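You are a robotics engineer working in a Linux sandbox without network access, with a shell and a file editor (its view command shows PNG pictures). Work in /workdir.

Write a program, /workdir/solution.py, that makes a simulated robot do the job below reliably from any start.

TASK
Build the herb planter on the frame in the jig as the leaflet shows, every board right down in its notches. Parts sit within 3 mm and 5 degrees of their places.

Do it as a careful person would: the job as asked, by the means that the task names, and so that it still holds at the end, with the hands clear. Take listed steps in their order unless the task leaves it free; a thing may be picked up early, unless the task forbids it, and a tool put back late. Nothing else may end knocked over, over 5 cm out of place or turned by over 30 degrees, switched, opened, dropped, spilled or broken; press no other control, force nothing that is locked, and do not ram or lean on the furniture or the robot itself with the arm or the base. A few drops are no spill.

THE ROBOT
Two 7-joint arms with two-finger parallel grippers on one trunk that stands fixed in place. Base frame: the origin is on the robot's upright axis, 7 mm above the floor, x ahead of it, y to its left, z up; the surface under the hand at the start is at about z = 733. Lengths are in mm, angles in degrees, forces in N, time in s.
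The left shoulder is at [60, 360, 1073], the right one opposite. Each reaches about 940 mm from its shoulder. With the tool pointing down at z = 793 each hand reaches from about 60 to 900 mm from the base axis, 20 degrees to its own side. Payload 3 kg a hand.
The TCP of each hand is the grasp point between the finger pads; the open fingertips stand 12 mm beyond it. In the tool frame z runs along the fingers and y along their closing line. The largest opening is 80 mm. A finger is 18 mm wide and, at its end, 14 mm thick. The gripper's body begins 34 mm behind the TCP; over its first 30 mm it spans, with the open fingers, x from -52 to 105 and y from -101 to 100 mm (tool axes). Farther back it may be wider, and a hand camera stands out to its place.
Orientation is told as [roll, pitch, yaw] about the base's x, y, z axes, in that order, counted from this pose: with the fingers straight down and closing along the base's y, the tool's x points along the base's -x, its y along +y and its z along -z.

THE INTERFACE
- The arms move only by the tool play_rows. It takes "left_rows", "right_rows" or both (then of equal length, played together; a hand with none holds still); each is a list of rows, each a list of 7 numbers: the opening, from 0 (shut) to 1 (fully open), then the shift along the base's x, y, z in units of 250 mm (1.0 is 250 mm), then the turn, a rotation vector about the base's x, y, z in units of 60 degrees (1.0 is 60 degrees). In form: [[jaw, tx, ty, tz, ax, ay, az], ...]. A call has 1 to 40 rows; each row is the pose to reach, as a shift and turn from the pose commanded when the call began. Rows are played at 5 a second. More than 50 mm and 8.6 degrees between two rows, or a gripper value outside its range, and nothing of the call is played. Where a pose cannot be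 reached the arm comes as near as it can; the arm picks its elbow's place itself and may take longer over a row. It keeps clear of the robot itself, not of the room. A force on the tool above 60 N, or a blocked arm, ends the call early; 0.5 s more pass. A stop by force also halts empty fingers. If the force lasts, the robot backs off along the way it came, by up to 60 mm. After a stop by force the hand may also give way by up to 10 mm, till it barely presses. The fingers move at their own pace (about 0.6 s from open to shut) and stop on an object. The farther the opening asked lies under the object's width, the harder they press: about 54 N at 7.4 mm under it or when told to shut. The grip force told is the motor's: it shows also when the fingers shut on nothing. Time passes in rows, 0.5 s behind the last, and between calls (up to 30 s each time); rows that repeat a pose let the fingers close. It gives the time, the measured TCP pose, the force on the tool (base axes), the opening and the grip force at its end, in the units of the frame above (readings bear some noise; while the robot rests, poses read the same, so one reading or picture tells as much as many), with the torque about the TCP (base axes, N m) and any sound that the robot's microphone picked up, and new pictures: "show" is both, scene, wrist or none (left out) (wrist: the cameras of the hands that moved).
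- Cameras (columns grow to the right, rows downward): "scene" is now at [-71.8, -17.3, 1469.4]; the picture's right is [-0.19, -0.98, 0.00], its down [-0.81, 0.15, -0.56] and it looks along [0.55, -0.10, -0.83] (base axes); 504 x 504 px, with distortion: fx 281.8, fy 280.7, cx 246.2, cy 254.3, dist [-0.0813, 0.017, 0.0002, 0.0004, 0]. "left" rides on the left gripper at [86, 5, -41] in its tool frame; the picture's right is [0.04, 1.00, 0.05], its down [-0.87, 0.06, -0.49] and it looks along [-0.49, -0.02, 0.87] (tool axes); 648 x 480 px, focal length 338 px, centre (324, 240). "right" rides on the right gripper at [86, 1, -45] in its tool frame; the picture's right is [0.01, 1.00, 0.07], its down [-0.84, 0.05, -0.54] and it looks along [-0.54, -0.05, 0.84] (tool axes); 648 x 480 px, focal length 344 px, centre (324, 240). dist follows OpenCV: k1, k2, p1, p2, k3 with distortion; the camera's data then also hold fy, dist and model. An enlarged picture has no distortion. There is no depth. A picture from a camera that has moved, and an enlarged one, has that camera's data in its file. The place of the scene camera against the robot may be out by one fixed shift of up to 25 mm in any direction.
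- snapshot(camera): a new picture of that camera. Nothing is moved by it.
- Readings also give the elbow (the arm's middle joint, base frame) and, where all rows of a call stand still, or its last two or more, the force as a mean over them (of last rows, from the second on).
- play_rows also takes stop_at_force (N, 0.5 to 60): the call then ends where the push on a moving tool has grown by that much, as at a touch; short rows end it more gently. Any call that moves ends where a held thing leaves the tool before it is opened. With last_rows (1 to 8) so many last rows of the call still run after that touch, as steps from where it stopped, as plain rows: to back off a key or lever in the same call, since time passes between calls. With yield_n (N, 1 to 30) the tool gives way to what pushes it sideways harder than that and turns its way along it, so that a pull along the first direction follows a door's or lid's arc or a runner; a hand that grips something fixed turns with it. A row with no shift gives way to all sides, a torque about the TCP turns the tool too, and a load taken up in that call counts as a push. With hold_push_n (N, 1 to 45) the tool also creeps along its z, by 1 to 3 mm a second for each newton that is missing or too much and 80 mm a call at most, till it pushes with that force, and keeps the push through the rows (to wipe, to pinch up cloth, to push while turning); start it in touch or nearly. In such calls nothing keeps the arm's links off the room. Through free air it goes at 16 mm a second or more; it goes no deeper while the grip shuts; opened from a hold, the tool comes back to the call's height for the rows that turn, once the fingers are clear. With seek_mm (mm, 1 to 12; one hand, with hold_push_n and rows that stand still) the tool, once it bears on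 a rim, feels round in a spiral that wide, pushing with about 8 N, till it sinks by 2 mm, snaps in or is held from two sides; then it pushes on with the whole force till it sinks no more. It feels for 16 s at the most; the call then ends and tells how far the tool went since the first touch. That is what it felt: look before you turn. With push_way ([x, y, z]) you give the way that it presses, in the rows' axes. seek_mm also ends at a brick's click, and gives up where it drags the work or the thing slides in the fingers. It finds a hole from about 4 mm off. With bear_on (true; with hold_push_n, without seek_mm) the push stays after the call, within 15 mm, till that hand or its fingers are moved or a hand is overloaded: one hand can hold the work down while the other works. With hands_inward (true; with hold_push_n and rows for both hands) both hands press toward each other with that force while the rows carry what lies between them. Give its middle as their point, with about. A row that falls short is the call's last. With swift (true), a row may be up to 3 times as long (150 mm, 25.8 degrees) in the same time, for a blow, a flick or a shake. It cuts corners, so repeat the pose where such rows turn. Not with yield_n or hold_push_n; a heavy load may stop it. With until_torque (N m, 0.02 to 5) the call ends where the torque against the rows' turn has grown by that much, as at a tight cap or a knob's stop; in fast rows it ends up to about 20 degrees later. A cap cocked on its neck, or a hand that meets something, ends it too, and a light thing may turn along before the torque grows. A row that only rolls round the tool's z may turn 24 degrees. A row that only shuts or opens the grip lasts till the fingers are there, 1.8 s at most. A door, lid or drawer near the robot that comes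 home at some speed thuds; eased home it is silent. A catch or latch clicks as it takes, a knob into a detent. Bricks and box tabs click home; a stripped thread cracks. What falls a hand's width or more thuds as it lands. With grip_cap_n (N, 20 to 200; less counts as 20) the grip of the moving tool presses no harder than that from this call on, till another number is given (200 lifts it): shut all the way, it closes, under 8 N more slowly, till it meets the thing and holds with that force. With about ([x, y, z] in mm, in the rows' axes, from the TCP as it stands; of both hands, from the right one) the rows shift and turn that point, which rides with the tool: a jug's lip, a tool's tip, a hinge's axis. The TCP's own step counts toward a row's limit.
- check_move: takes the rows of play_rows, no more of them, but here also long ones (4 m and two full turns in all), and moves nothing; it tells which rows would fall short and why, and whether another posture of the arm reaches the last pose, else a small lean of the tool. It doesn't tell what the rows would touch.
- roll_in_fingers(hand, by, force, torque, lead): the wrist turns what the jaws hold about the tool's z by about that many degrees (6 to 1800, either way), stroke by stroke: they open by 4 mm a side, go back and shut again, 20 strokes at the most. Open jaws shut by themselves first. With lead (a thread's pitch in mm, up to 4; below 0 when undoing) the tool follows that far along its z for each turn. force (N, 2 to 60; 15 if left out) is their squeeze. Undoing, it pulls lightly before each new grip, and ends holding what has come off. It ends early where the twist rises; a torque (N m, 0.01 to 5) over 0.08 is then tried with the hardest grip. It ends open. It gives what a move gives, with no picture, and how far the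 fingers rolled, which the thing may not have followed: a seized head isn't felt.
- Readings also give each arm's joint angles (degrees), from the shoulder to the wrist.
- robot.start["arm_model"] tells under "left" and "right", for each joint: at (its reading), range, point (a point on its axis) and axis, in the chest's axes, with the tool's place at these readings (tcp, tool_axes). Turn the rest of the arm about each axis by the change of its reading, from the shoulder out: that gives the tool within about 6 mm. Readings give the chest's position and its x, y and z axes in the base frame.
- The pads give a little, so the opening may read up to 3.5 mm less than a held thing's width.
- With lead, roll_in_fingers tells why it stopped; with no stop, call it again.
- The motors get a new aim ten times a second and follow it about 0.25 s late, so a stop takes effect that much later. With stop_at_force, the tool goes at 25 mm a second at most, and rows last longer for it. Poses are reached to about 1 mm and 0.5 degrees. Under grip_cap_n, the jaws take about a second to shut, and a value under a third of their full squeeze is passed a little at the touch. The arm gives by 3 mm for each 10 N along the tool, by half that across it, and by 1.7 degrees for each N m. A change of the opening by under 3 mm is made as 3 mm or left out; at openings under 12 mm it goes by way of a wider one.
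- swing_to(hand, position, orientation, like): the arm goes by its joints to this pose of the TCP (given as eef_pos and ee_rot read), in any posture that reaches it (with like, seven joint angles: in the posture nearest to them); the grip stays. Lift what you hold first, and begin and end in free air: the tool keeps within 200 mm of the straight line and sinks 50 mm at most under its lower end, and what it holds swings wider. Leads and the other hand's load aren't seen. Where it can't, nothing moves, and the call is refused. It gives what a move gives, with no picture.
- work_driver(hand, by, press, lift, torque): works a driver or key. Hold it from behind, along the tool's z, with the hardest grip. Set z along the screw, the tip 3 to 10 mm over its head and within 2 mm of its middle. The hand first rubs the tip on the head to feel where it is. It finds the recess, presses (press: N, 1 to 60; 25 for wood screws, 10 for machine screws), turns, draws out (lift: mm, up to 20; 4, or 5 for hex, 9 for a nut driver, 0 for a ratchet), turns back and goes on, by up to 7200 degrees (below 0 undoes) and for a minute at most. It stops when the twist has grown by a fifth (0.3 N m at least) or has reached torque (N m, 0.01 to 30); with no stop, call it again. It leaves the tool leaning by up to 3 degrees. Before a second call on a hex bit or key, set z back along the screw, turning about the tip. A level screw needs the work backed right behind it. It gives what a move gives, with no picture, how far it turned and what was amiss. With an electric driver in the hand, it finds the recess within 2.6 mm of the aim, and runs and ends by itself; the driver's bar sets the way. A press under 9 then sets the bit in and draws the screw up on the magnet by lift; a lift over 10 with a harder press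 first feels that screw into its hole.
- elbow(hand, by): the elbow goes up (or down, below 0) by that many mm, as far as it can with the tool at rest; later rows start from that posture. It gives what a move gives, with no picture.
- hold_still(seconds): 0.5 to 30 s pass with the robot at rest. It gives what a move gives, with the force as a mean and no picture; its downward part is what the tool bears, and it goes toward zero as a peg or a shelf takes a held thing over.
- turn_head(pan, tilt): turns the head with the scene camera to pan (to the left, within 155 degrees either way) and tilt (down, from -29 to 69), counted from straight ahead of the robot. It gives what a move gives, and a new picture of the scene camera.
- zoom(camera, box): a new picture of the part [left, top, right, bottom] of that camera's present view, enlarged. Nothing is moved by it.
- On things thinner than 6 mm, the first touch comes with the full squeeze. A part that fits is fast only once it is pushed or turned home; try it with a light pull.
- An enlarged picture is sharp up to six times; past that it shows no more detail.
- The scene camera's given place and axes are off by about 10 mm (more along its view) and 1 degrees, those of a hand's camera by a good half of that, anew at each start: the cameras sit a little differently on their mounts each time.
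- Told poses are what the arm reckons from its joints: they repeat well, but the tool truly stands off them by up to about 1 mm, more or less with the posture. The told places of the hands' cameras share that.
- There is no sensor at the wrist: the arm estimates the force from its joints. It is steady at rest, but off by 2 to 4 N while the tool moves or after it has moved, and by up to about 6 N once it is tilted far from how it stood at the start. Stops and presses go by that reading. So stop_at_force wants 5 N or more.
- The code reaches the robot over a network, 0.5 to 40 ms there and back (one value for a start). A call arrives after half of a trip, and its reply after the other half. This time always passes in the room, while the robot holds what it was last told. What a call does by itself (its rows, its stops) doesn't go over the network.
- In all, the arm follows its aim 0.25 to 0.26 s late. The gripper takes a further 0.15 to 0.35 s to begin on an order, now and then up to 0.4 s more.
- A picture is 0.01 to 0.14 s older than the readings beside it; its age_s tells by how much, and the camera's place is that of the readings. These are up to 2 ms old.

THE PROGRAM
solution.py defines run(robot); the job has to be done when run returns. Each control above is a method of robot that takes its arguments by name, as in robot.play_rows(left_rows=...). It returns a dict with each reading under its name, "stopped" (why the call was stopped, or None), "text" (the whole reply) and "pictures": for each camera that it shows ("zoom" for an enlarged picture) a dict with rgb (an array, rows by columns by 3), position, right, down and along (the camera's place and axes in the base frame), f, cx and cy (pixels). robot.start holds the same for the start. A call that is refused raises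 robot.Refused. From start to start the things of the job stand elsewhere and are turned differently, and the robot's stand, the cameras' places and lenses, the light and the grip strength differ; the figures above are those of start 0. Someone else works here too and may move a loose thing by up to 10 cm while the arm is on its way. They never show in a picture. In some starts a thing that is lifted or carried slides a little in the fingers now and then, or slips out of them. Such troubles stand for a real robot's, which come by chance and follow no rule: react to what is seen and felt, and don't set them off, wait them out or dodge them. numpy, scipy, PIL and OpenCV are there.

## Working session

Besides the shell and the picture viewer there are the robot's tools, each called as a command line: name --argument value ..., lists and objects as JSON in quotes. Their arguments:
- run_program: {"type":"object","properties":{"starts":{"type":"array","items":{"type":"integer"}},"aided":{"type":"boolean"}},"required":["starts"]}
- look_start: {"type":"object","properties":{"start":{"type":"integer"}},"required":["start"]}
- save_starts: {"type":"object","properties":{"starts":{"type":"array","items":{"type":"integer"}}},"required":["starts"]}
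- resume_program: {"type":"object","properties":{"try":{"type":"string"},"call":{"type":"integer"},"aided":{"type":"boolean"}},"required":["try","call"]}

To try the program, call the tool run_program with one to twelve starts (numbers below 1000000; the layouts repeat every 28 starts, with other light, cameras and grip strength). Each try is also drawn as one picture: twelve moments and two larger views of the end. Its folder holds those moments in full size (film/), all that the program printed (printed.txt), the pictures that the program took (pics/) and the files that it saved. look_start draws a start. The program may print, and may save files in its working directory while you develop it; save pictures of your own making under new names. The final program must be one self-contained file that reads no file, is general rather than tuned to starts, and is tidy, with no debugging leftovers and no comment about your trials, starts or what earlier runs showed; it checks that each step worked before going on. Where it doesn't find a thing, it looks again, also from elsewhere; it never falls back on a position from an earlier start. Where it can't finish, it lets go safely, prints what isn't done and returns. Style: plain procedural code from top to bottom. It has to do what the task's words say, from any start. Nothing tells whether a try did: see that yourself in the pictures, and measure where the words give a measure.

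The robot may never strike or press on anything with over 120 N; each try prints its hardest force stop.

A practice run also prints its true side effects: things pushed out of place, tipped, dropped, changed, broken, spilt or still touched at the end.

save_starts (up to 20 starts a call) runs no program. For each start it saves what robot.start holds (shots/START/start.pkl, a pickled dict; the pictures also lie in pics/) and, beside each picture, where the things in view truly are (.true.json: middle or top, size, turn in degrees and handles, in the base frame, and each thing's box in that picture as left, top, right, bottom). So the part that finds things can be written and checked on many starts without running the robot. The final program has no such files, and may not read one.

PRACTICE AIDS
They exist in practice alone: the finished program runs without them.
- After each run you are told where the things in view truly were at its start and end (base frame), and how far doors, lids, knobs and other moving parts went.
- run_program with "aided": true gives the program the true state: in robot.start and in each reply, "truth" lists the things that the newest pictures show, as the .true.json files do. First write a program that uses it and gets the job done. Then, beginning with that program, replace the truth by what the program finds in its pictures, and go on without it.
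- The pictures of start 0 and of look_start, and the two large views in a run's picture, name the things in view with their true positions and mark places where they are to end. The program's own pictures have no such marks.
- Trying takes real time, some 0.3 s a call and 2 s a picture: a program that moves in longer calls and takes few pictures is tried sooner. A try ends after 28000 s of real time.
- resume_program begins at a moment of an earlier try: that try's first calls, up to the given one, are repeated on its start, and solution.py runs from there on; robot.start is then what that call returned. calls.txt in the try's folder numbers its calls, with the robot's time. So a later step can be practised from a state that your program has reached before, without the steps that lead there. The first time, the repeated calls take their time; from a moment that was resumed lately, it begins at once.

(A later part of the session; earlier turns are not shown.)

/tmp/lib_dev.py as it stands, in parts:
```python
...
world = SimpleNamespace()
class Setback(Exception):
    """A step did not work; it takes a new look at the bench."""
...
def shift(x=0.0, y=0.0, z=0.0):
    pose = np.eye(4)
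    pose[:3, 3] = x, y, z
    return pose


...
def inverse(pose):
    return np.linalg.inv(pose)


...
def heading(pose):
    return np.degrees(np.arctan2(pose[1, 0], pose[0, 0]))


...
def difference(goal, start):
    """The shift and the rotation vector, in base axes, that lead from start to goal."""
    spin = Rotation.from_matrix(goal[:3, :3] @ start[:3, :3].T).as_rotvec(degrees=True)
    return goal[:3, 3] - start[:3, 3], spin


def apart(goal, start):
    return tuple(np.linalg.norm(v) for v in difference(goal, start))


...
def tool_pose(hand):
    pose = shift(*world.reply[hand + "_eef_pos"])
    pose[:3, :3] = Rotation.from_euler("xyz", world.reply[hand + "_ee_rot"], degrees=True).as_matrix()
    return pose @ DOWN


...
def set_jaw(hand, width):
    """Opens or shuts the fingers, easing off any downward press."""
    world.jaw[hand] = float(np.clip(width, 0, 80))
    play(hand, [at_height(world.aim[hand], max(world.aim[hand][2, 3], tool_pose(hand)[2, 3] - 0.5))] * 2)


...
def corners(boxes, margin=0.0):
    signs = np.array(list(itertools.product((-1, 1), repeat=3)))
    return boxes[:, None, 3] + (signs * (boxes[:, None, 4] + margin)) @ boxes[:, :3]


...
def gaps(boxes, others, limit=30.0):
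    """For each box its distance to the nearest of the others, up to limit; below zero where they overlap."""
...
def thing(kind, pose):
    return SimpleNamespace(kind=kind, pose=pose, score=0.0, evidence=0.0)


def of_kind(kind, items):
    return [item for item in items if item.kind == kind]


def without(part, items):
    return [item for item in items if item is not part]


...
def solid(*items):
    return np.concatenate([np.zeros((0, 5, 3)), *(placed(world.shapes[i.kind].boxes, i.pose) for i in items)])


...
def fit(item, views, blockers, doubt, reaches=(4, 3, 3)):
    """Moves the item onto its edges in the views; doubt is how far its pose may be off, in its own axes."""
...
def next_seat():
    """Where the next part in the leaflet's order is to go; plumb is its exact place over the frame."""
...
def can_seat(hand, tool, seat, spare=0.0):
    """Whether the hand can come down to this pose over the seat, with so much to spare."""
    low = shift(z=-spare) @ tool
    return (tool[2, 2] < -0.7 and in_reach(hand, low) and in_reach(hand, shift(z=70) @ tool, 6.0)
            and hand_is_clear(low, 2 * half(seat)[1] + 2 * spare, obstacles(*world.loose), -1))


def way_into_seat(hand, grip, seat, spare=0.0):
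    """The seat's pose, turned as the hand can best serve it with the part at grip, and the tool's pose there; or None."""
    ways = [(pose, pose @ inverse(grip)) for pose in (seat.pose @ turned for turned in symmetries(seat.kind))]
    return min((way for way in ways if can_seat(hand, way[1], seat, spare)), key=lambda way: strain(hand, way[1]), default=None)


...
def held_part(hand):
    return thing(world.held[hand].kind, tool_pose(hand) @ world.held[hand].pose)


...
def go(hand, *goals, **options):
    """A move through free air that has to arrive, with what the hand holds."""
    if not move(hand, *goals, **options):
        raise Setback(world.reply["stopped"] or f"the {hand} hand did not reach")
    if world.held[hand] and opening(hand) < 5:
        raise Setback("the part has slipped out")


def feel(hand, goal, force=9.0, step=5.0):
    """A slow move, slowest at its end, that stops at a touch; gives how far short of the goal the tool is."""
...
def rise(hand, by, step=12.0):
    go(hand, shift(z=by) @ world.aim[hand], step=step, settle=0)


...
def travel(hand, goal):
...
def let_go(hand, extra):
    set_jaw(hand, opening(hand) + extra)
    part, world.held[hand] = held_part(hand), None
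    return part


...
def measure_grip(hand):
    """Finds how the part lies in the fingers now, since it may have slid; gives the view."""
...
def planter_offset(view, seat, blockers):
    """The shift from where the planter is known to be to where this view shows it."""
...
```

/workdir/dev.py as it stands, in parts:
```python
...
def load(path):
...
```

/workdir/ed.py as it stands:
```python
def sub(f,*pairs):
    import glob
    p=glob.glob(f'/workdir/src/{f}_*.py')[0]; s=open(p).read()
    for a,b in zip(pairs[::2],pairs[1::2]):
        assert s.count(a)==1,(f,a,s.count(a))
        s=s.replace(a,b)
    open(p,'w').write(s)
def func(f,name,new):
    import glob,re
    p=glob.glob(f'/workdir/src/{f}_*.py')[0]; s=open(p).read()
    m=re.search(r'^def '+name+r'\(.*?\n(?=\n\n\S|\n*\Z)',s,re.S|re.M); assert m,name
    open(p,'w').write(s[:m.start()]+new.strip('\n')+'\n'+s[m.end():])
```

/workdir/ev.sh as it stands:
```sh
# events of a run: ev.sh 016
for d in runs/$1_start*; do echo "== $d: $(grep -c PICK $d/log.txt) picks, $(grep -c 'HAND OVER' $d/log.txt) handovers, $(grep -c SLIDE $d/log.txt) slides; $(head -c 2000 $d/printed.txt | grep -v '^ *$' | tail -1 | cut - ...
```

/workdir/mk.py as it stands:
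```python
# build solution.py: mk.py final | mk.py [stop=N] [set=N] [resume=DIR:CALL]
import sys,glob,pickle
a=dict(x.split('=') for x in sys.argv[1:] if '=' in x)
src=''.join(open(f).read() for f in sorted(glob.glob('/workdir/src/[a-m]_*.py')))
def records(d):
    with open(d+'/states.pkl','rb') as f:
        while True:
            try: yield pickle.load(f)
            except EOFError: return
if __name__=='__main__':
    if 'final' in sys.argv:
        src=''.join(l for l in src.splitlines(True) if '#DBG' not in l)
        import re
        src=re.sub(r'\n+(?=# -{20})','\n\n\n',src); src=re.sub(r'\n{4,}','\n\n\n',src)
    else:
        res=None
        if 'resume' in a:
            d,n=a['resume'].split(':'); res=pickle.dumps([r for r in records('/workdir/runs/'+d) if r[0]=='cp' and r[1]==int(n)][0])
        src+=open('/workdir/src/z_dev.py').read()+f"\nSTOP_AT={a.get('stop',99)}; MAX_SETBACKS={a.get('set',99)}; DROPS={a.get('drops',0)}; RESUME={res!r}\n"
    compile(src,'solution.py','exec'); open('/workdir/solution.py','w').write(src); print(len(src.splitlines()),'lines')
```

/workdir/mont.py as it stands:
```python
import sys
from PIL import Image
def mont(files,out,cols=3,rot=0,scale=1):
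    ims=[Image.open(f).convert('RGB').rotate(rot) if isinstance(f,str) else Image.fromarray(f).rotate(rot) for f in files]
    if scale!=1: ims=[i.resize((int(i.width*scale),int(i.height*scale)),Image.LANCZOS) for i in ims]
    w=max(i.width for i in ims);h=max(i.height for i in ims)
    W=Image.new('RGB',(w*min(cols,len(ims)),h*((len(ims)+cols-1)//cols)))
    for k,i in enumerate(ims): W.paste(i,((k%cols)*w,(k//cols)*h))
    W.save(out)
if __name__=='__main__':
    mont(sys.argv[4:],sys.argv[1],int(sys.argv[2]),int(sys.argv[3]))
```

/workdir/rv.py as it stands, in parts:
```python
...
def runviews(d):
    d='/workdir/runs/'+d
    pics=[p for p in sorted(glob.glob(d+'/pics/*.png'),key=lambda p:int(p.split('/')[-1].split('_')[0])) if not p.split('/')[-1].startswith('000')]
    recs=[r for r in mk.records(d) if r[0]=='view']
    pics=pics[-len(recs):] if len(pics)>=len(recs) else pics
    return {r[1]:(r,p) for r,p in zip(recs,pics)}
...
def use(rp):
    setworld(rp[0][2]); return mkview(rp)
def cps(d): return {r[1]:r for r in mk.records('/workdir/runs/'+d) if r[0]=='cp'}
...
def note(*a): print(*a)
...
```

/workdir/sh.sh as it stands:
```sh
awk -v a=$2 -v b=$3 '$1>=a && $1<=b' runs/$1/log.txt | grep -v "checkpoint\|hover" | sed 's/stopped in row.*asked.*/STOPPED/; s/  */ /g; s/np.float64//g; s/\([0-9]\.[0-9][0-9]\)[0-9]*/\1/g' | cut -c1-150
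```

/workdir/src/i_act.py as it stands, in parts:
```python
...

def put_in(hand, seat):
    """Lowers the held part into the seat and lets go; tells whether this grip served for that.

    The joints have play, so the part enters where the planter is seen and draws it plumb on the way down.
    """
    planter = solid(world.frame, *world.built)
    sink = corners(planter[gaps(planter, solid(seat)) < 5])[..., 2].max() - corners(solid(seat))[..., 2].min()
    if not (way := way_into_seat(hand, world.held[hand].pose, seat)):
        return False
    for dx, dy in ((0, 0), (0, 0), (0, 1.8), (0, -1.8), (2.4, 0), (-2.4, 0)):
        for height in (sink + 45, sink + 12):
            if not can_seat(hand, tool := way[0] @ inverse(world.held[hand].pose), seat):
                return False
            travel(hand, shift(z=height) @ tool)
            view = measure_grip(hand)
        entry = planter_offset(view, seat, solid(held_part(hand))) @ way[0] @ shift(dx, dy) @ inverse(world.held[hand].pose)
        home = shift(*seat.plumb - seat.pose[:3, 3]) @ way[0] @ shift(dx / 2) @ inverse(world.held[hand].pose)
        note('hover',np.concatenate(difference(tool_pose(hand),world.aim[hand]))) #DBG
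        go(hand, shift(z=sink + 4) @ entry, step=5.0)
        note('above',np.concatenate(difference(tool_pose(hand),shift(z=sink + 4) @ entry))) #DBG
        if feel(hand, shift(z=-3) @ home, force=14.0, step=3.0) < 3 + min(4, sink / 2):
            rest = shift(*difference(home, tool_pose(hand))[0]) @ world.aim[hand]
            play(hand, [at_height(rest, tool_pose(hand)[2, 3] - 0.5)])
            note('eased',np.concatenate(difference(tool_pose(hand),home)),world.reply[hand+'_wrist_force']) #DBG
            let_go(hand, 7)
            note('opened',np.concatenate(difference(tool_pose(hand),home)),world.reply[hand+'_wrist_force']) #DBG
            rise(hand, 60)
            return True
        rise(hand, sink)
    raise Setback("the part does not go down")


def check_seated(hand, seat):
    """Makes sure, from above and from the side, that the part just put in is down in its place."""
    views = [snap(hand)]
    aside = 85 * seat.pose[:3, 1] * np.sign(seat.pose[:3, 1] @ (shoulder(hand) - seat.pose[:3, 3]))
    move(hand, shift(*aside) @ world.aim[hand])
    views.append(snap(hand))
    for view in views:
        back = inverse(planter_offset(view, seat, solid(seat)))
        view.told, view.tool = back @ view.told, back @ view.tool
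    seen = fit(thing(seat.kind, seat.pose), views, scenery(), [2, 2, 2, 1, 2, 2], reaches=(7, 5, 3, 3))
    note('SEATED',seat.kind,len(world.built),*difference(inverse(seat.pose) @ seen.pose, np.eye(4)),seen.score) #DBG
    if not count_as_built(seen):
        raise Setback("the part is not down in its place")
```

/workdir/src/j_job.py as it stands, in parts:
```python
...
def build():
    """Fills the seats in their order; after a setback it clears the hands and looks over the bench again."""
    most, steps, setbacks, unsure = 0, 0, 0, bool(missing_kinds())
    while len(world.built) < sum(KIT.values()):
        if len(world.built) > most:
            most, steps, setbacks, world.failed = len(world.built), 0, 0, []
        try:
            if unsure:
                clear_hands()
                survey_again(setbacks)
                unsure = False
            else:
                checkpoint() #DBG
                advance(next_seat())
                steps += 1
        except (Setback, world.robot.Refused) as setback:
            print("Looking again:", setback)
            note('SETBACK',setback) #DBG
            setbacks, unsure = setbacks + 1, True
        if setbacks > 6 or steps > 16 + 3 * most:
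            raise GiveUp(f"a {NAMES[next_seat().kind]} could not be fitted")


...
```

View /tmp/v.png

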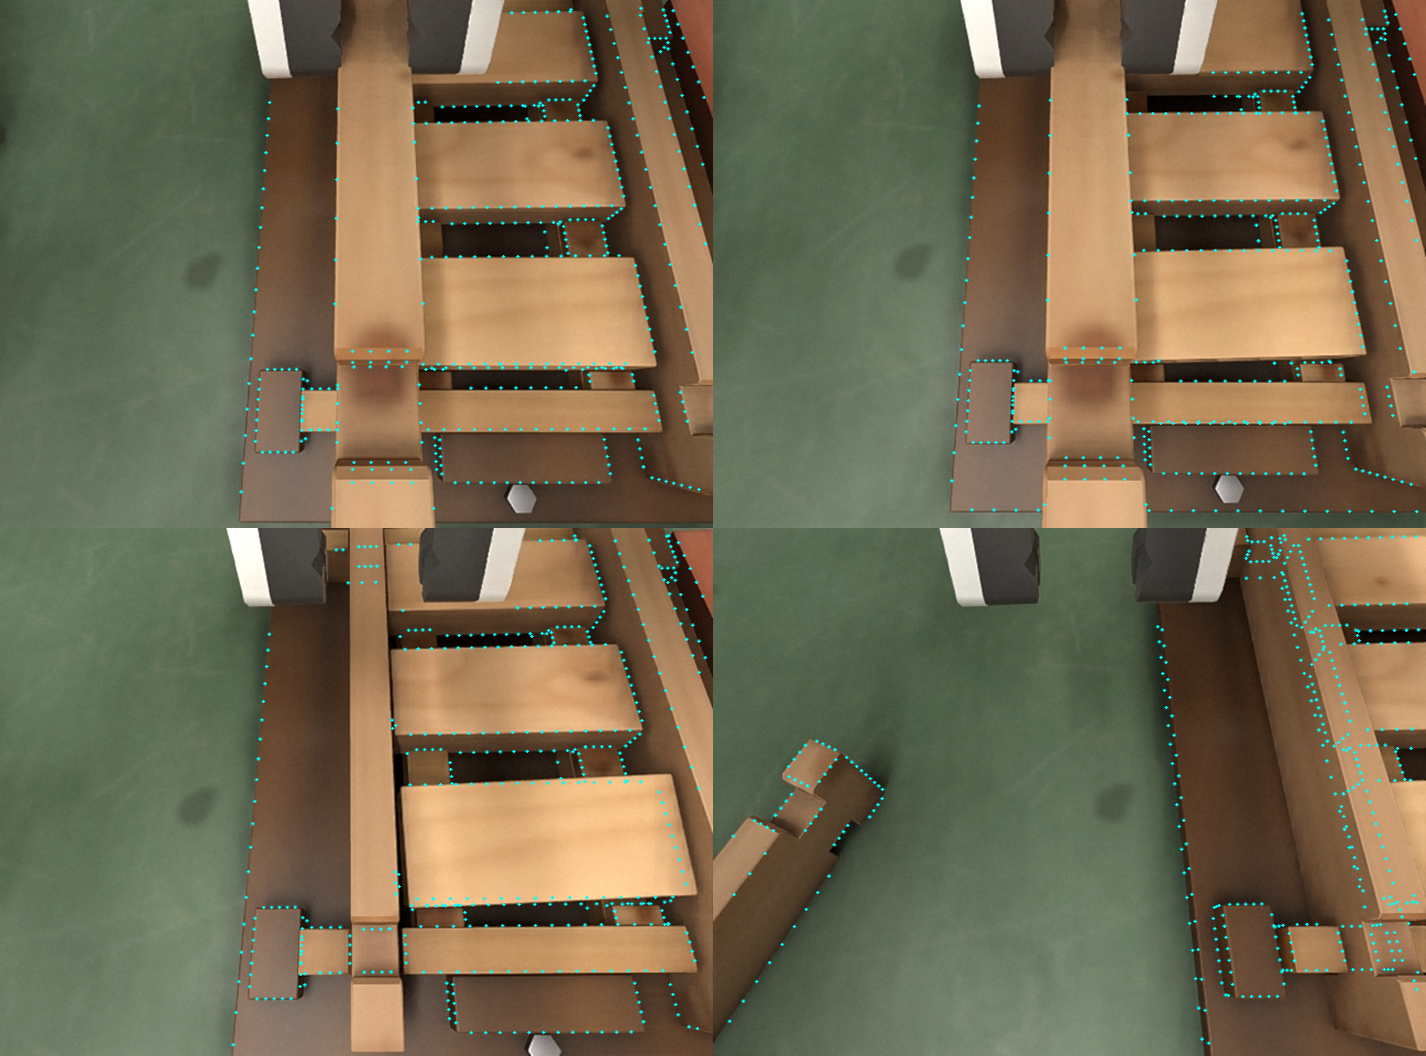

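```bash
cd /workdir && cat > t50.py <<'E'
# replay: are earlier built parts flagged in the two check views?
from rv import *
import dev,re,time
dev.note=lambda *a:None
np.set_printoptions(precision=1,suppress=True,linewidth=220,floatmode='fixed',sign=' ')
out=[]
for d in sys.argv[2:]:
    run=d[5:]; R=runviews(run); K=sorted(R)
    for l in open(d+'/log.txt'):
        if 'SEATED' in l and float(l.split()[-1])>.4 and 1<=int(l.split()[4])<=6:
            c=int(l.split()[0]); views=[use(R[k]) for k in [k for k in K if k<=c][-2:]]; seat=next_seat()
            for view in views:
                back = inverse(planter_offset(view, seat, solid(seat)))
                view.told, view.tool = back @ view.told, back @ view.tool
            for i,p in enumerate(world.built[:3]):
                others=solid(*world.fixed,seat,*without(p,world.built))
                seen=fit(thing(p.kind,p.pose),views,others,[2,2,2,1,2,2],reaches=(10,7,5,3,3))
                out.append((run,c,len(world.built),i,np.concatenate(difference(inverse(p.pose)@seen.pose,np.eye(4))),seen.score,seen.evidence))
pickle.dump(out,open(sys.argv[1],'wb'))
for o in out:
    if np.abs(o[4][:3]).max()>1.3 or np.abs(o[4][3:]).max()>1.6 or o[6]<-6: print(*o[:5],'%.2f %.0f'%o[5:])
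print(len(out),np.std([o[4] for o in out],0))
E
(OMP_NUM_THREADS=1 python t50.py /tmp/a.pkl runs/027_* runs/024_*[1-9] > /tmp/a.txt & OMP_NUM_THREADS=1 python t50.py /tmp/b.pkl runs/025_* runs/026_* >/tmp/b.txt; wait); cat /tmp/a.txt /tmp/b.txt
```

```text
027_start157 224 4 2 [ 1.8  0.5  2.1  0.6 -0.8  1.8] 0.45 0
027_start157 242 5 2 [ 2.8  0.9  0.4  0.3  0.2  1.9] 0.53 5
027_start157 260 6 2 [ 2.4  0.3  2.6  3.5  0.6  0.6] 0.43 -2
027_start168 177 4 2 [-0.9 -0.2  1.4  0.1  0.2 -0.0] 0.82 25
027_start172 197 4 2 [-0.5 -0.1  1.5  0.1  0.5  0.0] 0.80 20
024_start116 170 4 2 [-0.6 -0.1  1.3  0.1  0.3  0.0] 0.82 26
024_start117 175 4 0 [ 0.6  1.1 -1.3  0.5  0.3  0.2] 0.78 24
024_start118 218 6 2 [ 1.9  0.8  0.8  0.1 -0.5  0.3] 0.30 -3
024_start122 182 4 0 [-0.8  0.2  1.4  0.7  0.2 -0.1] 0.81 31
024_start125 149 2 1 [ 0.2  1.6 -0.3  0.3  0.2  0.3] 0.83 30
024_start125 167 3 1 [-0.0  1.7 -0.3  0.6  0.4  0.5] 0.88 60
024_start125 187 4 1 [-1.1  1.9  1.8 -0.3  0.6  0.0] 0.82 37
024_start125 207 5 0 [ 1.6 -0.6  0.6  0.1 -0.1 -0.4] 0.47 0
024_start125 207 5 1 [ 0.2  1.4 -0.5  0.5  0.3  0.5] 0.81 23
345 [ 0.4  0.3  0.4  0.4  0.3  0.2]
025_start126 155 4 2 [-0.3 -0.0  2.2  0.2  1.7  0.1] 0.79 29
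025_start129 200 4 2 [-1.3 -0.2  1.8 -0.3 -1.1 -0.4] 0.82 43
025_start131 207 4 2 [-0.7 -0.2  1.3 -0.4 -0.0 -0.2] 0.82 37
026_start148 178 5 2 [-1.5 -0.4  1.2 -1.8 -0.6 -0.3] 0.68 15
026_start150 163 4 1 [-0.8  0.7  1.5 -0.7  0.5  0.0] 0.82 36
026_start152 201 4 0 [-0.6  0.3  1.8  0.5  1.7 -0.2] 0.75 27
360 [ 0.3  0.2  0.4  0.4  0.3  0.2]
```

```bash
cd /workdir && sed -e 's/\[2,2,2,1,2,2\],reaches=(10,7,5,3,3)/[1,1,.1,.1,.1,1],reaches=(5,3,3)/; s/if np.abs(o\[4\]\[:3\]).max()>1.3.*or o\[6\]<-6:/if o[6]<6 and o[6]\/(o[5]-.45)>30:/; s/<=6:/<=8:/' t50.py > t51.py
(OMP_NUM_THREADS=1 python t51.py /tmp/a.pkl runs/027_* runs/024_*[1-9] > /tmp/a.txt & OMP_NUM_THREADS=1 python t51.py /tmp/b.pkl runs/025_* runs/026_* >/tmp/b.txt; wait); cat /tmp/a.txt /tmp/b.txt | awk '$3<=5' ; python - <<'E'
import pickle,numpy as np
D=pickle.load(open('/tmp/a.pkl','rb'))+pickle.load(open('/tmp/b.pkl','rb'))
for n in range(1,9):
    s=np.array([(o[5]*t/(t-10),t) for o in D if o[2]==n and (t:=o[6]/(o[5]-.45))>40])
    print(n,len(s),np.sort(s[:,0])[:6].round(2),np.median(s,0).round(2))
E
```

```text
027_start155 200 5 0 [-0.3  0.1 -0.0  0.0  0.0 -0.3] 0.58 5
027_start156 189 5 0 [-0.4  0.0 -0.0  0.0  0.0 -0.0] 0.60 6
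027_start157 224 4 2 [ 0.3  0.1  0.0  0.0  0.0  0.1] 0.21 -16
027_start157 242 5 0 [-0.2  0.1 -0.0  0.0  0.0 -0.2] 0.57 4
027_start157 242 5 2 [ 0.5  0.7  0.0 -0.0 -0.0  1.3] 0.21 -13
027_start168 139 2 0 [-0.0  0.2 -0.0  0.0  0.0 -0.3] 0.55 4
027_start170 308 5 0 [-0.1  0.0 -0.0  0.0  0.0 -0.1] 0.59 5
027_start171 210 5 0 [-0.2  0.0 -0.0  0.0  0.0  0.0] 0.59 6
024_start125 149 2 1 [ 0.1  1.4  0.0  0.0  0.0  0.2] 0.52 6
483 [ 0.2  0.2  0.0  0.0  0.0  0.2]
025_start130 243 5 0 [-0.1  0.1 -0.0  0.0  0.0 -0.3] 0.55 3
025_start131 224 5 0 [ 0.1 -0.0 -0.0  0.0  0.0 -0.4] 0.58 4
025_start142 144 2 0 [-0.4  0.6 -0.0  0.0  0.0 -0.3] 0.54 3
025_start144 192 5 0 [-0.1  0.2 -0.0  0.0  0.0 -0.3] 0.58 4
026_start148 126 2 0 [ 0.2 -0.0 -0.0  0.0  0.0 -0.3] 0.58 5
026_start149 119 2 0 [ 0.1  0.0 -0.0  0.0  0.0 -0.2] 0.56 4
026_start157 212 5 0 [-0.4  0.4 -0.0  0.0  0.0 -0.5] 0.56 4
504 [ 0.2  0.2  0.0  0.0  0.0  0.1]
1 47 [0.76 0.77 0.78 0.79 0.79 0.8 ] [  0.86 119.  ]
2 90 [0.6  0.68 0.73 0.75 0.75 0.75] [ 0.86 89.  ]
3 138 [0.74 0.8  0.8  0.81 0.81 0.81] [  0.9 107.5]
4 133 [0.25 0.66 0.72 0.73 0.77 0.78] [ 0.89 77.  ]
5 125 [0.26 0.74 0.76 0.78 0.78 0.79] [ 0.88 71.  ]
6 136 [0.36 0.74 0.75 0.76 0.78 0.79] [  0.9 103. ]
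7 141 [0.56 0.72 0.73 0.73 0.73 0.73] [  0.85 108.  ]
8 131 [0.68 0.68 0.68 0.71 0.76 0.77] [ 0.89 76.  ]
```

```bash
cd /workdir && python - <<'E'
import pickle,numpy as np
D=pickle.load(open('/tmp/a.pkl','rb'))+pickle.load(open('/tmp/b.pkl','rb'))
print([(o[0],o[2],o[3],round(o[6],1)) for o in sorted(D,key=lambda o:o[6])[:8]])
E
cat > e56.py <<'E'
from ed import *
func('i','put_in','''
def put_in(hand, seat):
    """Lowers the held part into the seat and lets go; tells whether this grip served for that.

    The joints have play, so the part enters where the planter is seen and draws it toward plumb on the way down.
    """
    planter = solid(world.frame, *world.built)
    sink = corners(planter[gaps(planter, solid(seat)) < 5])[..., 2].max() - corners(solid(seat))[..., 2].min()
    if not (way := way_into_seat(hand, world.held[hand].pose, seat)):
        return False
    for dx, dy in ((0, 0), (0, 0), (0, 1.6), (0, -1.6), (2.2, 0), (-2.2, 0)):
        for height in (sink + 45, sink + 12):
            if not can_seat(hand, tool := way[0] @ inverse(world.held[hand].pose), seat):
                return False
            travel(hand, shift(z=height) @ tool)
            view = measure_grip(hand)
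        entry = planter_offset(view, seat, solid(held_part(hand))) @ way[0] @ shift(dx, dy)
        home = shift(*(seat.plumb + entry[:3, 3]) / 2 - seat.pose[:3, 3]) @ way[0]
        to_tool = inverse(world.held[hand].pose)
        note('hover',np.concatenate(difference(tool_pose(hand),world.aim[hand]))) #DBG
        go(hand, shift(z=sink + 4) @ entry @ to_tool, step=5.0)
        note('above',np.concatenate(difference(tool_pose(hand),shift(z=sink + 4) @ entry @ to_tool))) #DBG
        if feel(hand, shift(z=-3) @ home @ to_tool, force=14.0, step=3.0) < 3 + min(4, sink / 2):
            set_jaw(hand, 0)    # eases off first, since the press skews the arm a little
            note('eased',np.concatenate(difference(tool_pose(hand),home@to_tool)),world.reply[hand+'_wrist_force']) #DBG
            let_go(hand, 7)
            note('opened',np.concatenate(difference(tool_pose(hand),home@to_tool)),world.reply[hand+'_wrist_force']) #DBG
            rise(hand, 60)
            return True
        rise(hand, sink)
    raise Setback("the part does not go down")
''')
sub('i','''that the part just put in is down in its place."""''','''that the part just put in is down in its place and has tipped no slat."""''',
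'''        raise Setback("the part is not down in its place")
''','''        raise Setback("the part is not down in its place")
    for slat in of_kind("slat", world.built[-7:-1]):
        others = solid(*world.fixed, *without(slat, world.built))
        if fit(thing("slat", slat.pose), views, others, [1, 1, 0.1, 0.1, 0.1, 1], reaches=(5, 3, 3)).evidence < -9:
            raise Setback("a floor slat has shifted")
''')
E
python e56.py && python mk.py resume=027_start157:224 stop=9
```

```text
[('027_start157', 4, 2, np.float64(-16.4)), ('027_start157', 5, 2, np.float64(-12.9)), ('027_start157', 6, 2, np.float64(-10.7)), ('026_start148', 5, 0, np.float64(-4.8)), ('027_start155', 6, 2, -4.5), ('027_start169', 5, 0, -4.5), ('025_start142', 5, 0, -4.5), ('025_start143', 6, 2, np.float64(-3.8))]
1780 lines
```

resume_program --try "027_start157" --call 224

```text
start 157: the program ran to its end; ended at 763 s after 292 calls; force stops 0; side effects: none; picture: runs/028_start157/film.png
truly, at the start (base frame, mm): floor slat middle [842.0, -360.0, 741.0], turned -143.0 degrees; floor slat middle [940.0, -424.0, 741.0], turned -172.0 degrees; floor slat middle [834.0, -448.0, 741.0], turned 157.0 degrees; long notched board middle [708.0, 8.0, 740.0], turned 177.0 degrees; long notched board middle [419.0, 11.0, 752.0], turned -74.0 degrees; short notched board middle [680.0, -301.0, 752.0], turned 0.0 degrees; short notched board middle [627.0, 189.0, 752.0], turned -13.0 degrees; long notched board middle [400.0, -245.0, 752.0], turned -121.0 degrees; long notched board middle [600.0, -343.0, 752.0], turned -23.0 degrees; short notched board middle [561.0, -414.0, 752.0], turned -12.0 degrees; short notched board middle [609.0, -479.0, 752.0], turned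 -3.0 degrees; long notched board middle [766.0, 258.0, 740.0], turned -8.0 degrees; long notched board middle [776.0, 361.0, 740.0], turned 19.0 degrees; short notched board middle [493.0, -540.0, 740.0], turned 149.0 degrees; short notched board middle [723.0, -661.0, 740.0], turned 124.0 degrees; dowelled strip middle [715.0, 81.0, 750.0], turned 174.0 degrees
truly, at the end (base frame, mm): floor slat middle [688.0, -88.0, 761.0], turned 176.0 degrees; floor slat middle [681.0, -200.0, 761.0], turned -4.0 degrees; floor slat middle [684.0, -144.0, 761.0], turned 176.0 degrees; long notched board middle [736.0, -148.0, 798.0], turned -95.0 degrees; long notched board middle [392.0, -643.0, 752.0], turned 145.0 degrees; short notched board middle [436.0, -605.0, 752.0], turned -35.0 degrees; short notched board middle [627.0, 189.0, 752.0], turned -13.0 degrees; long notched board middle [736.0, -148.0, 761.0], turned -95.0 degrees; long notched board middle [634.0, -140.0, 761.0], turned 85.0 degrees; short notched board middle [678.0, -233.0, 780.0], turned -5.0 degrees; short notched board middle [692.0, -55.0, 780.0], turned -4.0 degrees; long notched board middle [633.0, -140.0, 798.0], turned 86.0 degrees; long notched board middle [776.0, 361.0, 740.0], turned 19.0 degrees; short notched board middle [493.0, -540.0, 740.0], turned 149.0 degrees; short notched board middle [723.0, -661.0, 740.0], turned 124.0 degrees; dowelled strip middle [715.0, 81.0, 750.0], turned 174.0 degrees
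```

```bash
cd /workdir && bash ev.sh 028 150; grep -E "PICK|SEATED|SET DOWN|built " runs/028_start157/log.txt | sed 's/  */ /g; s/np.float64//g; s/\([0-9]\.[0-9][0-9]\)[0-9]*/\1/g' | cut -c1-110
```

```text
== runs/028_start157: 15 picks, 1 handovers, 0 slides; gave up dev stop
 242 358.8 SETBACK a floor slat has shifted
 289 414.0 FALLEN long [ 736.1 -148.46 761.04] [0. 0. 1.] 0.75 246.84
 289 414.0 FALLEN long [ 633.14 -140.05 760.9 ] [-0. 0. 1.] 0.75 259.09
 289 414.0 FALLEN short [ 676.91 -233.39 779.69] [ 0. -0. 1.] 0.76 258.75
 289 414.0 FALLEN slat [ 680.47 -200.7 764.13] [-0. 0.13 0.99] 0.85 108.26
 289 414.0 loose [1, 6, 6, 2, 2] [0.75 0.75 0.76] 0.84 2
 516 762.7 END 9
 224 0.0 PICK right short 2 [ 680.42 -301.02 752.46] grip [-1.38 -0. 13.84] jaw 29.14 cost 1.9 True
 242 358.8 SEATED short 5 [-0.32 -0.06 0.06] [ 0.37 -0.4 -0.07] 0.71
 289 414.0 built slat ((0.34), (1.00)) 0.76 102.71
 289 414.0 built slat ((0.28), (0.72)) 0.79 127.87
 289 414.0 built slat ((3.50), (4.81)) 0.63 56.43
 289 414.0 PICK right short 2 [ 676.91 -233.39 779.69] grip [-1.38 0. 13.84] jaw 29.14 cost 1.73 False
 296 438.1 SET DOWN [ 436.21 -605.9 765.65]
 301 447.8 PICK right slat 2 [ 680.47 -200.7 764.13] grip [ 0. 0. 15.66] jaw 53.54 cost 5.95 False
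 308 457.8 SET DOWN [ 571.52 -656.83 756.53]
 312 467.5 PICK right long 2 [ 736.1 -148.46 761.04] grip [-33.57 0. 3.58] jaw 29.14 cost 2.3 False
 319 477.3 SET DOWN [ 401.65 -347.42 766.75]
 323 486.3 PICK right long 2 [ 633.14 -140.05 760.9 ] grip [-33.57 0. 3.58] jaw 29.14 cost 2.07 False
 330 495.1 SET DOWN [ 366.97 -624.45 767.27]
 337 509.6 PICK right slat 2 [ 571.41 -656.84 741.48] grip [ 0. 0. 14.16] jaw 53.54 cost 5.2 True
 355 532.8 SEATED slat 2 [ 0.41 -0.01 0.13] [0.26 0.06 0.09] 0.79
 355 532.8 PICK right long 2 [ 399.55 -244.74 752.46] grip [-26.63 -0. 16.07] jaw 29.14 cost 4.23 True
 373 556.2 SEATED long 3 [0.08 0. 0.41] [ 0.06 0.37 -0.11] 0.75
 373 556.2 PICK right long 2 [ 418.69 -322.85 752.46] grip [-26.63 0. 16.07] jaw 29.14 cost 4.04 True
 391 578.8 SEATED long 4 [-0.19 0.47 -0.02] [ 0.48 0.03 -0.07] 0.79
 391 578.8 PICK right short 2 [ 560.6 -413.82 752.46] grip [-1.38 0. 13.84] jaw 29.14 cost 2.03 True
 409 601.4 SEATED short 5 [ 0.45 -0.01 -0.3 ] [ 0.55 -0.19 -0.28] 0.76
 409 601.4 PICK right short 2 [ 608.97 -478.77 752.46] grip [-1.38 0. 13.84] jaw 29.14 cost 2.16 True
 427 625.3 SEATED short 6 [ 0.44 0.28 -0.04] [ 0.46 0.08 -0.19] 0.69
 427 625.3 PICK right cap 2 [ 801.31 -161.12 741.48] grip [-32.38 0. 14.16] jaw 38.15 cost 6.64 False
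 434 636.1 SET DOWN [ 654.03 -478.97 754.97]
 439 646.3 PICK right cap 2 [ 850.93 -160.67 741.48] grip [-21.59 0.13 10.22] jaw 45.31 cost 7.57 False
 446 657.1 SET DOWN [454.54 85.78 751.49]
 451 668.3 PICK right long 2 [ 410.65 -422.04 752.46] grip [-23.43 0. 7.27] jaw 29.14 cost 2.83 True
 471 694.4 SEATED long 7 [ 0.05 0.57 -0.21] [ 0.4 0.15 -0.43] 0.72
 471 694.4 PICK left long 1 [766.74 258.93 740.54] grip [-21.59 0. 7.93] jaw 52.98 cost 5.89 True
 492 727.4 SET DOWN [ 478.16 -436.4 766.55]
 496 736.6 PICK right long 2 [ 432.03 -404.71 752.46] grip [-23.43 0. 7.27] jaw 29.14 cost 2.13 True
 515 759.4 SEATED long 8 [-0.35 0.02 -0.1 ] [-0.35 0.01 -0.14] 0.77
```

```bash
cd /workdir && bash sh.sh 027_start158 105 122; echo; bash sh.sh 027_start170 54 215 | grep -v "built\|planter\|in hand\|above\|eased\|opened\|grip " | cut -c1-130; cat > t52.py <<'E'
from rv import *
for run,a,b in (('027_start158',121,174),('027_start170',62,107)):
    C=cps(run); ka=max(k for k in C if k<=a); kb=min(k for k in C if k>=b)
    A=C[ka][2]['loose']; B=C[kb][2]['loose']
    for p in A:
        if min(apart(p.pose,q.pose)[0] for q in B if q.kind==p.kind)>3: print(run,'was',p.kind,p.pose[:3,3],heading(p.pose))
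    for p in B:
        if min(apart(p.pose,q.pose)[0] for q in A if q.kind==p.kind)>3: print(run,'now',p.kind,p.pose[:3,3],heading(p.pose))
E
python t52.py
```

```text
 106 174.2 confirm slat [ 0.02 -0.1 -0. -0. 0. 0. ] 0.73 False
 108 178.1 feel [-0.24 -0.08 0.01 -0.21 0.05 0.05] [1.8, -0.5, -0.5] None
 109 179.4 grip 37.0 37.67 26.8 [1.8, -0.5, -0.5]
 111 180.8 in hand [-0. -0.02 0.14 0.14 -0.43 -0.02] 0.48 0.48
 111 180.8 SET DOWN [ 457.65 -439.74 762.59]
 112 184.8 WOUND right [-63.2, 23.7, 47.9, 138.2, 0.0, 34.6, -116.6] [ 521.86 -430.38 834.46] [414.27 38.82 92.95]
 116 192.0 feel [ 0.45 -0.16 1.91 0.19 -0.05 0.06] [1.7, 0.4, 2.8] None
 118 194.0 PICK right slat 2 [ 437.24 -409.47 753.17] grip [-3.72 0. 16.22] jaw 53.67 cost 8.42 True
 121 200.7 confirm slat [-3.26 -3.53 -0. 0. 0. 0.38] 0.36 False
 121 200.7 SETBACK things are not where they were

 54 74.7 loose [3, 6, 6, 2, 2] [0.71 0.82 0.82] 0.86 0
 54 74.7 SLIDE right slat [ 901.32 -466.47 767.41] [ 0.39 -0.51 -0.77] [-48.3 12.94 0. ]
 57 101.5 confirm slat [ 0.03 0.24 0. -0. 0. -0.12] 0.73 False
 59 105.3 feel [ 1.02 0.01 4.79 -0.19 -0.24 0.03] [-2.8, -1.8, 3.9] None
 60 108.2 slid [ 2.41 0.07 6.8 -0.16 -0.61 -0.01] [3.9, -2.2, 10.7] None
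 62 110.0 confirm slat [-22.89 -17.81 0. -0. 0. 7.55] 0.17 True
 62 110.0 SETBACK things are not where they were
 65 117.6 WOUND right [-19.9, 15.8, 46.5, 108.2, 8.3, 79.6, 22.3] [ 527.38 -98.4 1036.14] [548.33 81.62 -59.56]
 107 166.4 loose [3, 6, 6, 2, 2] [0.81 0.81 0.81] 0.86 0
 107 166.4 SLIDE right cap [ 914.01 -298.24 767.41] [ 0.49 -0.42 -0.77] [-35.36 -35.36 0. ]
 110 185.8 confirm cap [ 0.03 -0.17 -0. -0. 0. -0.08] 0.65 False
 112 189.6 feel [ 1.72 -0.1 4.79 0.05 -0.18 0.11] [-0.9, -1.8, 6.4] None
 113 192.5 slid [ 2.08 2.06 6.9 0.04 -0.3 0.17] [3.3, 0.2, 11.0] None
 115 194.3 confirm cap [ 8.9 3.58 -0.01 -0. 0. -1.53] 0.63 False
 115 194.3 SLIDE right cap [ 893.47 -282.03 767.4 ] [ 0.49 -0.41 -0.77] [-15. -25.98 0. ]
 117 197.6 confirm cap [-0.06 0.02 -0. 0. -0. -0.02] 0.78 False
 119 201.2 feel [ 0.88 0.31 4.6 -0.06 -0.08 -0.09] [-1.5, -1.9, 5.9] None
 120 203.3 slid [ 2.28 1.79 6.9 -0.01 -0.25 0.04] [1.2, -0.1, 10.9] None
 122 205.1 confirm cap [ 6.04 7.22 -0.01 0. 0. -0.22] 0.65 False
 122 205.1 SLIDE right cap [ 886.75 -298.96 767.39] [ 0.49 -0.42 -0.77] [-7.07 -7.07 0. ]
 124 208.3 confirm cap [ 0.59 -0.03 -0. 0. -0. 0. ] 0.73 False
 126 212.1 feel [ 1.05 0.5 4.61 -0.02 -0.38 0.11] [-1.6, -1.3, 7.6] None
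 127 213.4 slid [ 2.12 2.77 7.1 0.03 -0.55 0.24] [1.3, 3.1, 11.6] None
 129 215.2 confirm cap [ 4.03 3.62 -0.01 0. -0. -0.04] 0.63 False
 129 215.2 SLIDE right cap [ 886.43 -299.68 767.38] [ 0.49 -0.42 -0.77] [-7.07 -7.07 0. ]
 131 216.7 confirm cap [ 0.11 0.25 -0. 0. 0. 0.03] 0.66 False
 133 220.4 feel [ 1.16 0.23 4.52 0.05 -0.18 -0.04] [0.7, -1.4, 6.9] None
 134 221.8 slid [ 1.73 2.9 7.2 0.16 -0.4 0.15] [2.6, -0.1, 9.7] None
 136 223.5 confirm cap [ 5.07 3.79 -0.01 0. 0. -0.01] 0.62 False
 136 223.5 SLIDE right cap [ 886.27 -299.81 767.37] [ 0.49 -0.42 -0.77] [-7.07 -7.07 0. ]
 138 225.1 confirm cap [ 0.03 0.13 -0. 0. 0. 0.01] 0.65 False
 140 228.8 feel [ 1.1 0.48 4.74 0.11 -0.23 0.06] [-3.1, 0.0, 13.6] None
 141 230.1 slid [ 2.27 2.75 6.8 0.1 -0.35 0.12] [0.3, 1.7, 11.7] None
 143 231.9 confirm cap [ 3.95 3.41 -0.01 0. -0. 0. ] 0.64 False
 143 231.9 SLIDE right cap [ 885.45 -300.59 767.36] [ 0.49 -0.42 -0.77] [-7.07 -7.07 0. ]
 145 233.4 confirm cap [-0.23 0.08 -0. 0. 0. 0.01] 0.69 False
 147 237.1 feel [ 1.39 0.2 4.74 -0.02 -0.25 0.04] [-1.9, -2.8, 8.0] None
 148 238.5 slid [ 2.16 1.97 6.8 0.03 -0.43 0.17] [-0.5, 0.8, 9.7] None
 150 241.0 confirm cap [ 4.61 4.77 -0.01 0. -0. -0.04] 0.65 False
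 150 241.0 SLIDE right cap [ 884.91 -300.83 767.35] [ 0.49 -0.42 -0.77] [-5. -8.66 0. ]
 152 243.3 confirm cap [ 0.05 0.02 -0. 0. -0. 0.04] 0.78 False
 154 247.0 feel [ 1.33 0.31 4.95 -0.02 -0.25 0.03] [-0.3, -3.6, 8.9] None
 155 248.2 slid [ 1.83 2.47 6.5 0.1 -0.35 0.16] [1.2, 1.8, 10.1] None
 157 249.9 confirm cap [ 2.68 5.54 -0. 0. -0. -0.01] 0.67 False
 157 249.9 SLIDE right cap [ 884.48 -301.46 767.35] [ 0.49 -0.42 -0.77] [-5. -8.66 0. ]
 159 251.4 confirm cap [-0. -0.08 -0. 0. 0. 0.01] 0.68 False
 161 255.2 feel [ 0.82 -0.16 4.66 -0.02 -0.25 0.2 ] [-3.8, -2.6, 11.1] None
 162 256.5 slid [ 1.82 1.3 6.9 0.11 -0.23 -0.24] [3.5, 1.0, 10.9] None
 164 258.3 confirm cap [ 0.92 1.25 -0.01 0.01 -0. -0.54] 0.62 False
 169 265.4 confirm cap [ 0.05 -0.58 -0. -0. 0. 0.03] 0.8 False
 171 269.1 feel [ 0.73 0.37 -0.1 0.02 -0.11 -0.1 ] [0.2, 0.3, 2.2] None
 174 271.8 SET DOWN [511.08 176.02 754.1 ]
 179 283.7 feel [ 0.92 0.48 3.6 -0.11 0.01 0.15] [-1.2, -0.1, 2.0] STOPPED
 185 292.7 confirm slat [-0.15 -0.05 -0. -0. 0. 0. ] 0.75 False
 187 296.5 feel [ 0. -0.06 -0.09 0.04 -0.14 0.19] [-1.1, -0.5, 1.2] None
 196 308.4 feel [ 0.32 0.1 3.07 -0.12 -0.21 0.25] [-4.0, -1.5, 7.6] None
 202 313.6 SEATED slat 0 [-0.45 0.03 -0.06] [0.11 0.01 0.24] 0.81
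 204 316.5 confirm slat [ 0.3 0.02 -0. -0. 0. 0.04] 0.78 False
 206 320.4 feel [ 0.64 0.24 0.19 -0.02 0.28 -0.22] [-0.5, -0.2, 1.2] None
 214 331.0 feel [ 0.75 -0.33 3.11 -0.08 -0.24 -0.17] [-2.1, -0.6, 8.7] None
027_start158 was slat [ 437.24 -409.47  753.17] 123.78378474794457
027_start158 now slat [ 432.76 -413.73  753.17] 121.95423007788067
027_start170 was slat [ 909.23 -483.23  744.72] 114.71155046591072
027_start170 now slat [ 892.94 -478.06  744.72] 117.58678787081914
```

```bash
cd /workdir && cat > t53.py <<'E'
import sys,numpy as np
for d in sys.argv[1:]:
    st=0
    for l in open(d+'/log.txt'):
        v=lambda i:np.array([float(x) for x in l.split('[')[i].split(']')[0].split()])
        if ' SLIDE ' in l: pull=v(3); kind=l.split()[4]; st=0
        if ' slid ' in l: res=v(1)[:3]; st=1; stop='stopped' in l
        elif ' confirm ' in l and st:
            st=0; u=pull/np.linalg.norm(pull); print(f"{kind[:4]} {np.linalg.norm(pull):.0f}:{-(res+v(1)[:3])@u:.0f}{'S'*stop}",end='; ')
E
python t53.py runs/02[4-7]_*
```

```text
slat 50:-1; cap 50:1; cap 10:1; cap 110:1; slat 150:-1; long 100:0; cap 50:1; cap 80:0; slat 90:2; cap 20:7; cap 10:9; cap 10:5; cap 30:1; cap 50:1; cap 40:1; cap 80:-1; cap 80:0; cap 80:4; cap 80:-0; cap 60:1; cap 20:-0; cap 70:1; cap 20:0; cap 80:0; cap 40:1; cap 70:0; slat 50:-1; cap 50:0; cap 10:-1; cap 110:-0; slat 150:-0; long 100:-1; cap 50:-0; cap 80:1; slat 90:0; cap 30:-0; cap 80:-1; cap 50:1; cap 40:0; cap 80:0; cap 80:-0; cap 20:2; cap 80:-0; cap 80:0; cap 60:-0; cap 20:1; cap 80:1; cap 80:2; cap 40:0; slat 50:-15; cap 50:12; cap 30:12; cap 10:9; cap 10:10; cap 10:9; cap 10:10; cap 10:9; cap 10:4; cap 110:1; slat 150:0; cap 50:1; cap 80:0; slat 90:-2; 
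```

```bash
cd /workdir && python - <<'E'
from ed import *
sub('j','steps > 16 + 3 * most','steps > 30 + 3 * most')
E
python mk.py
```

```text
1780 lines
```

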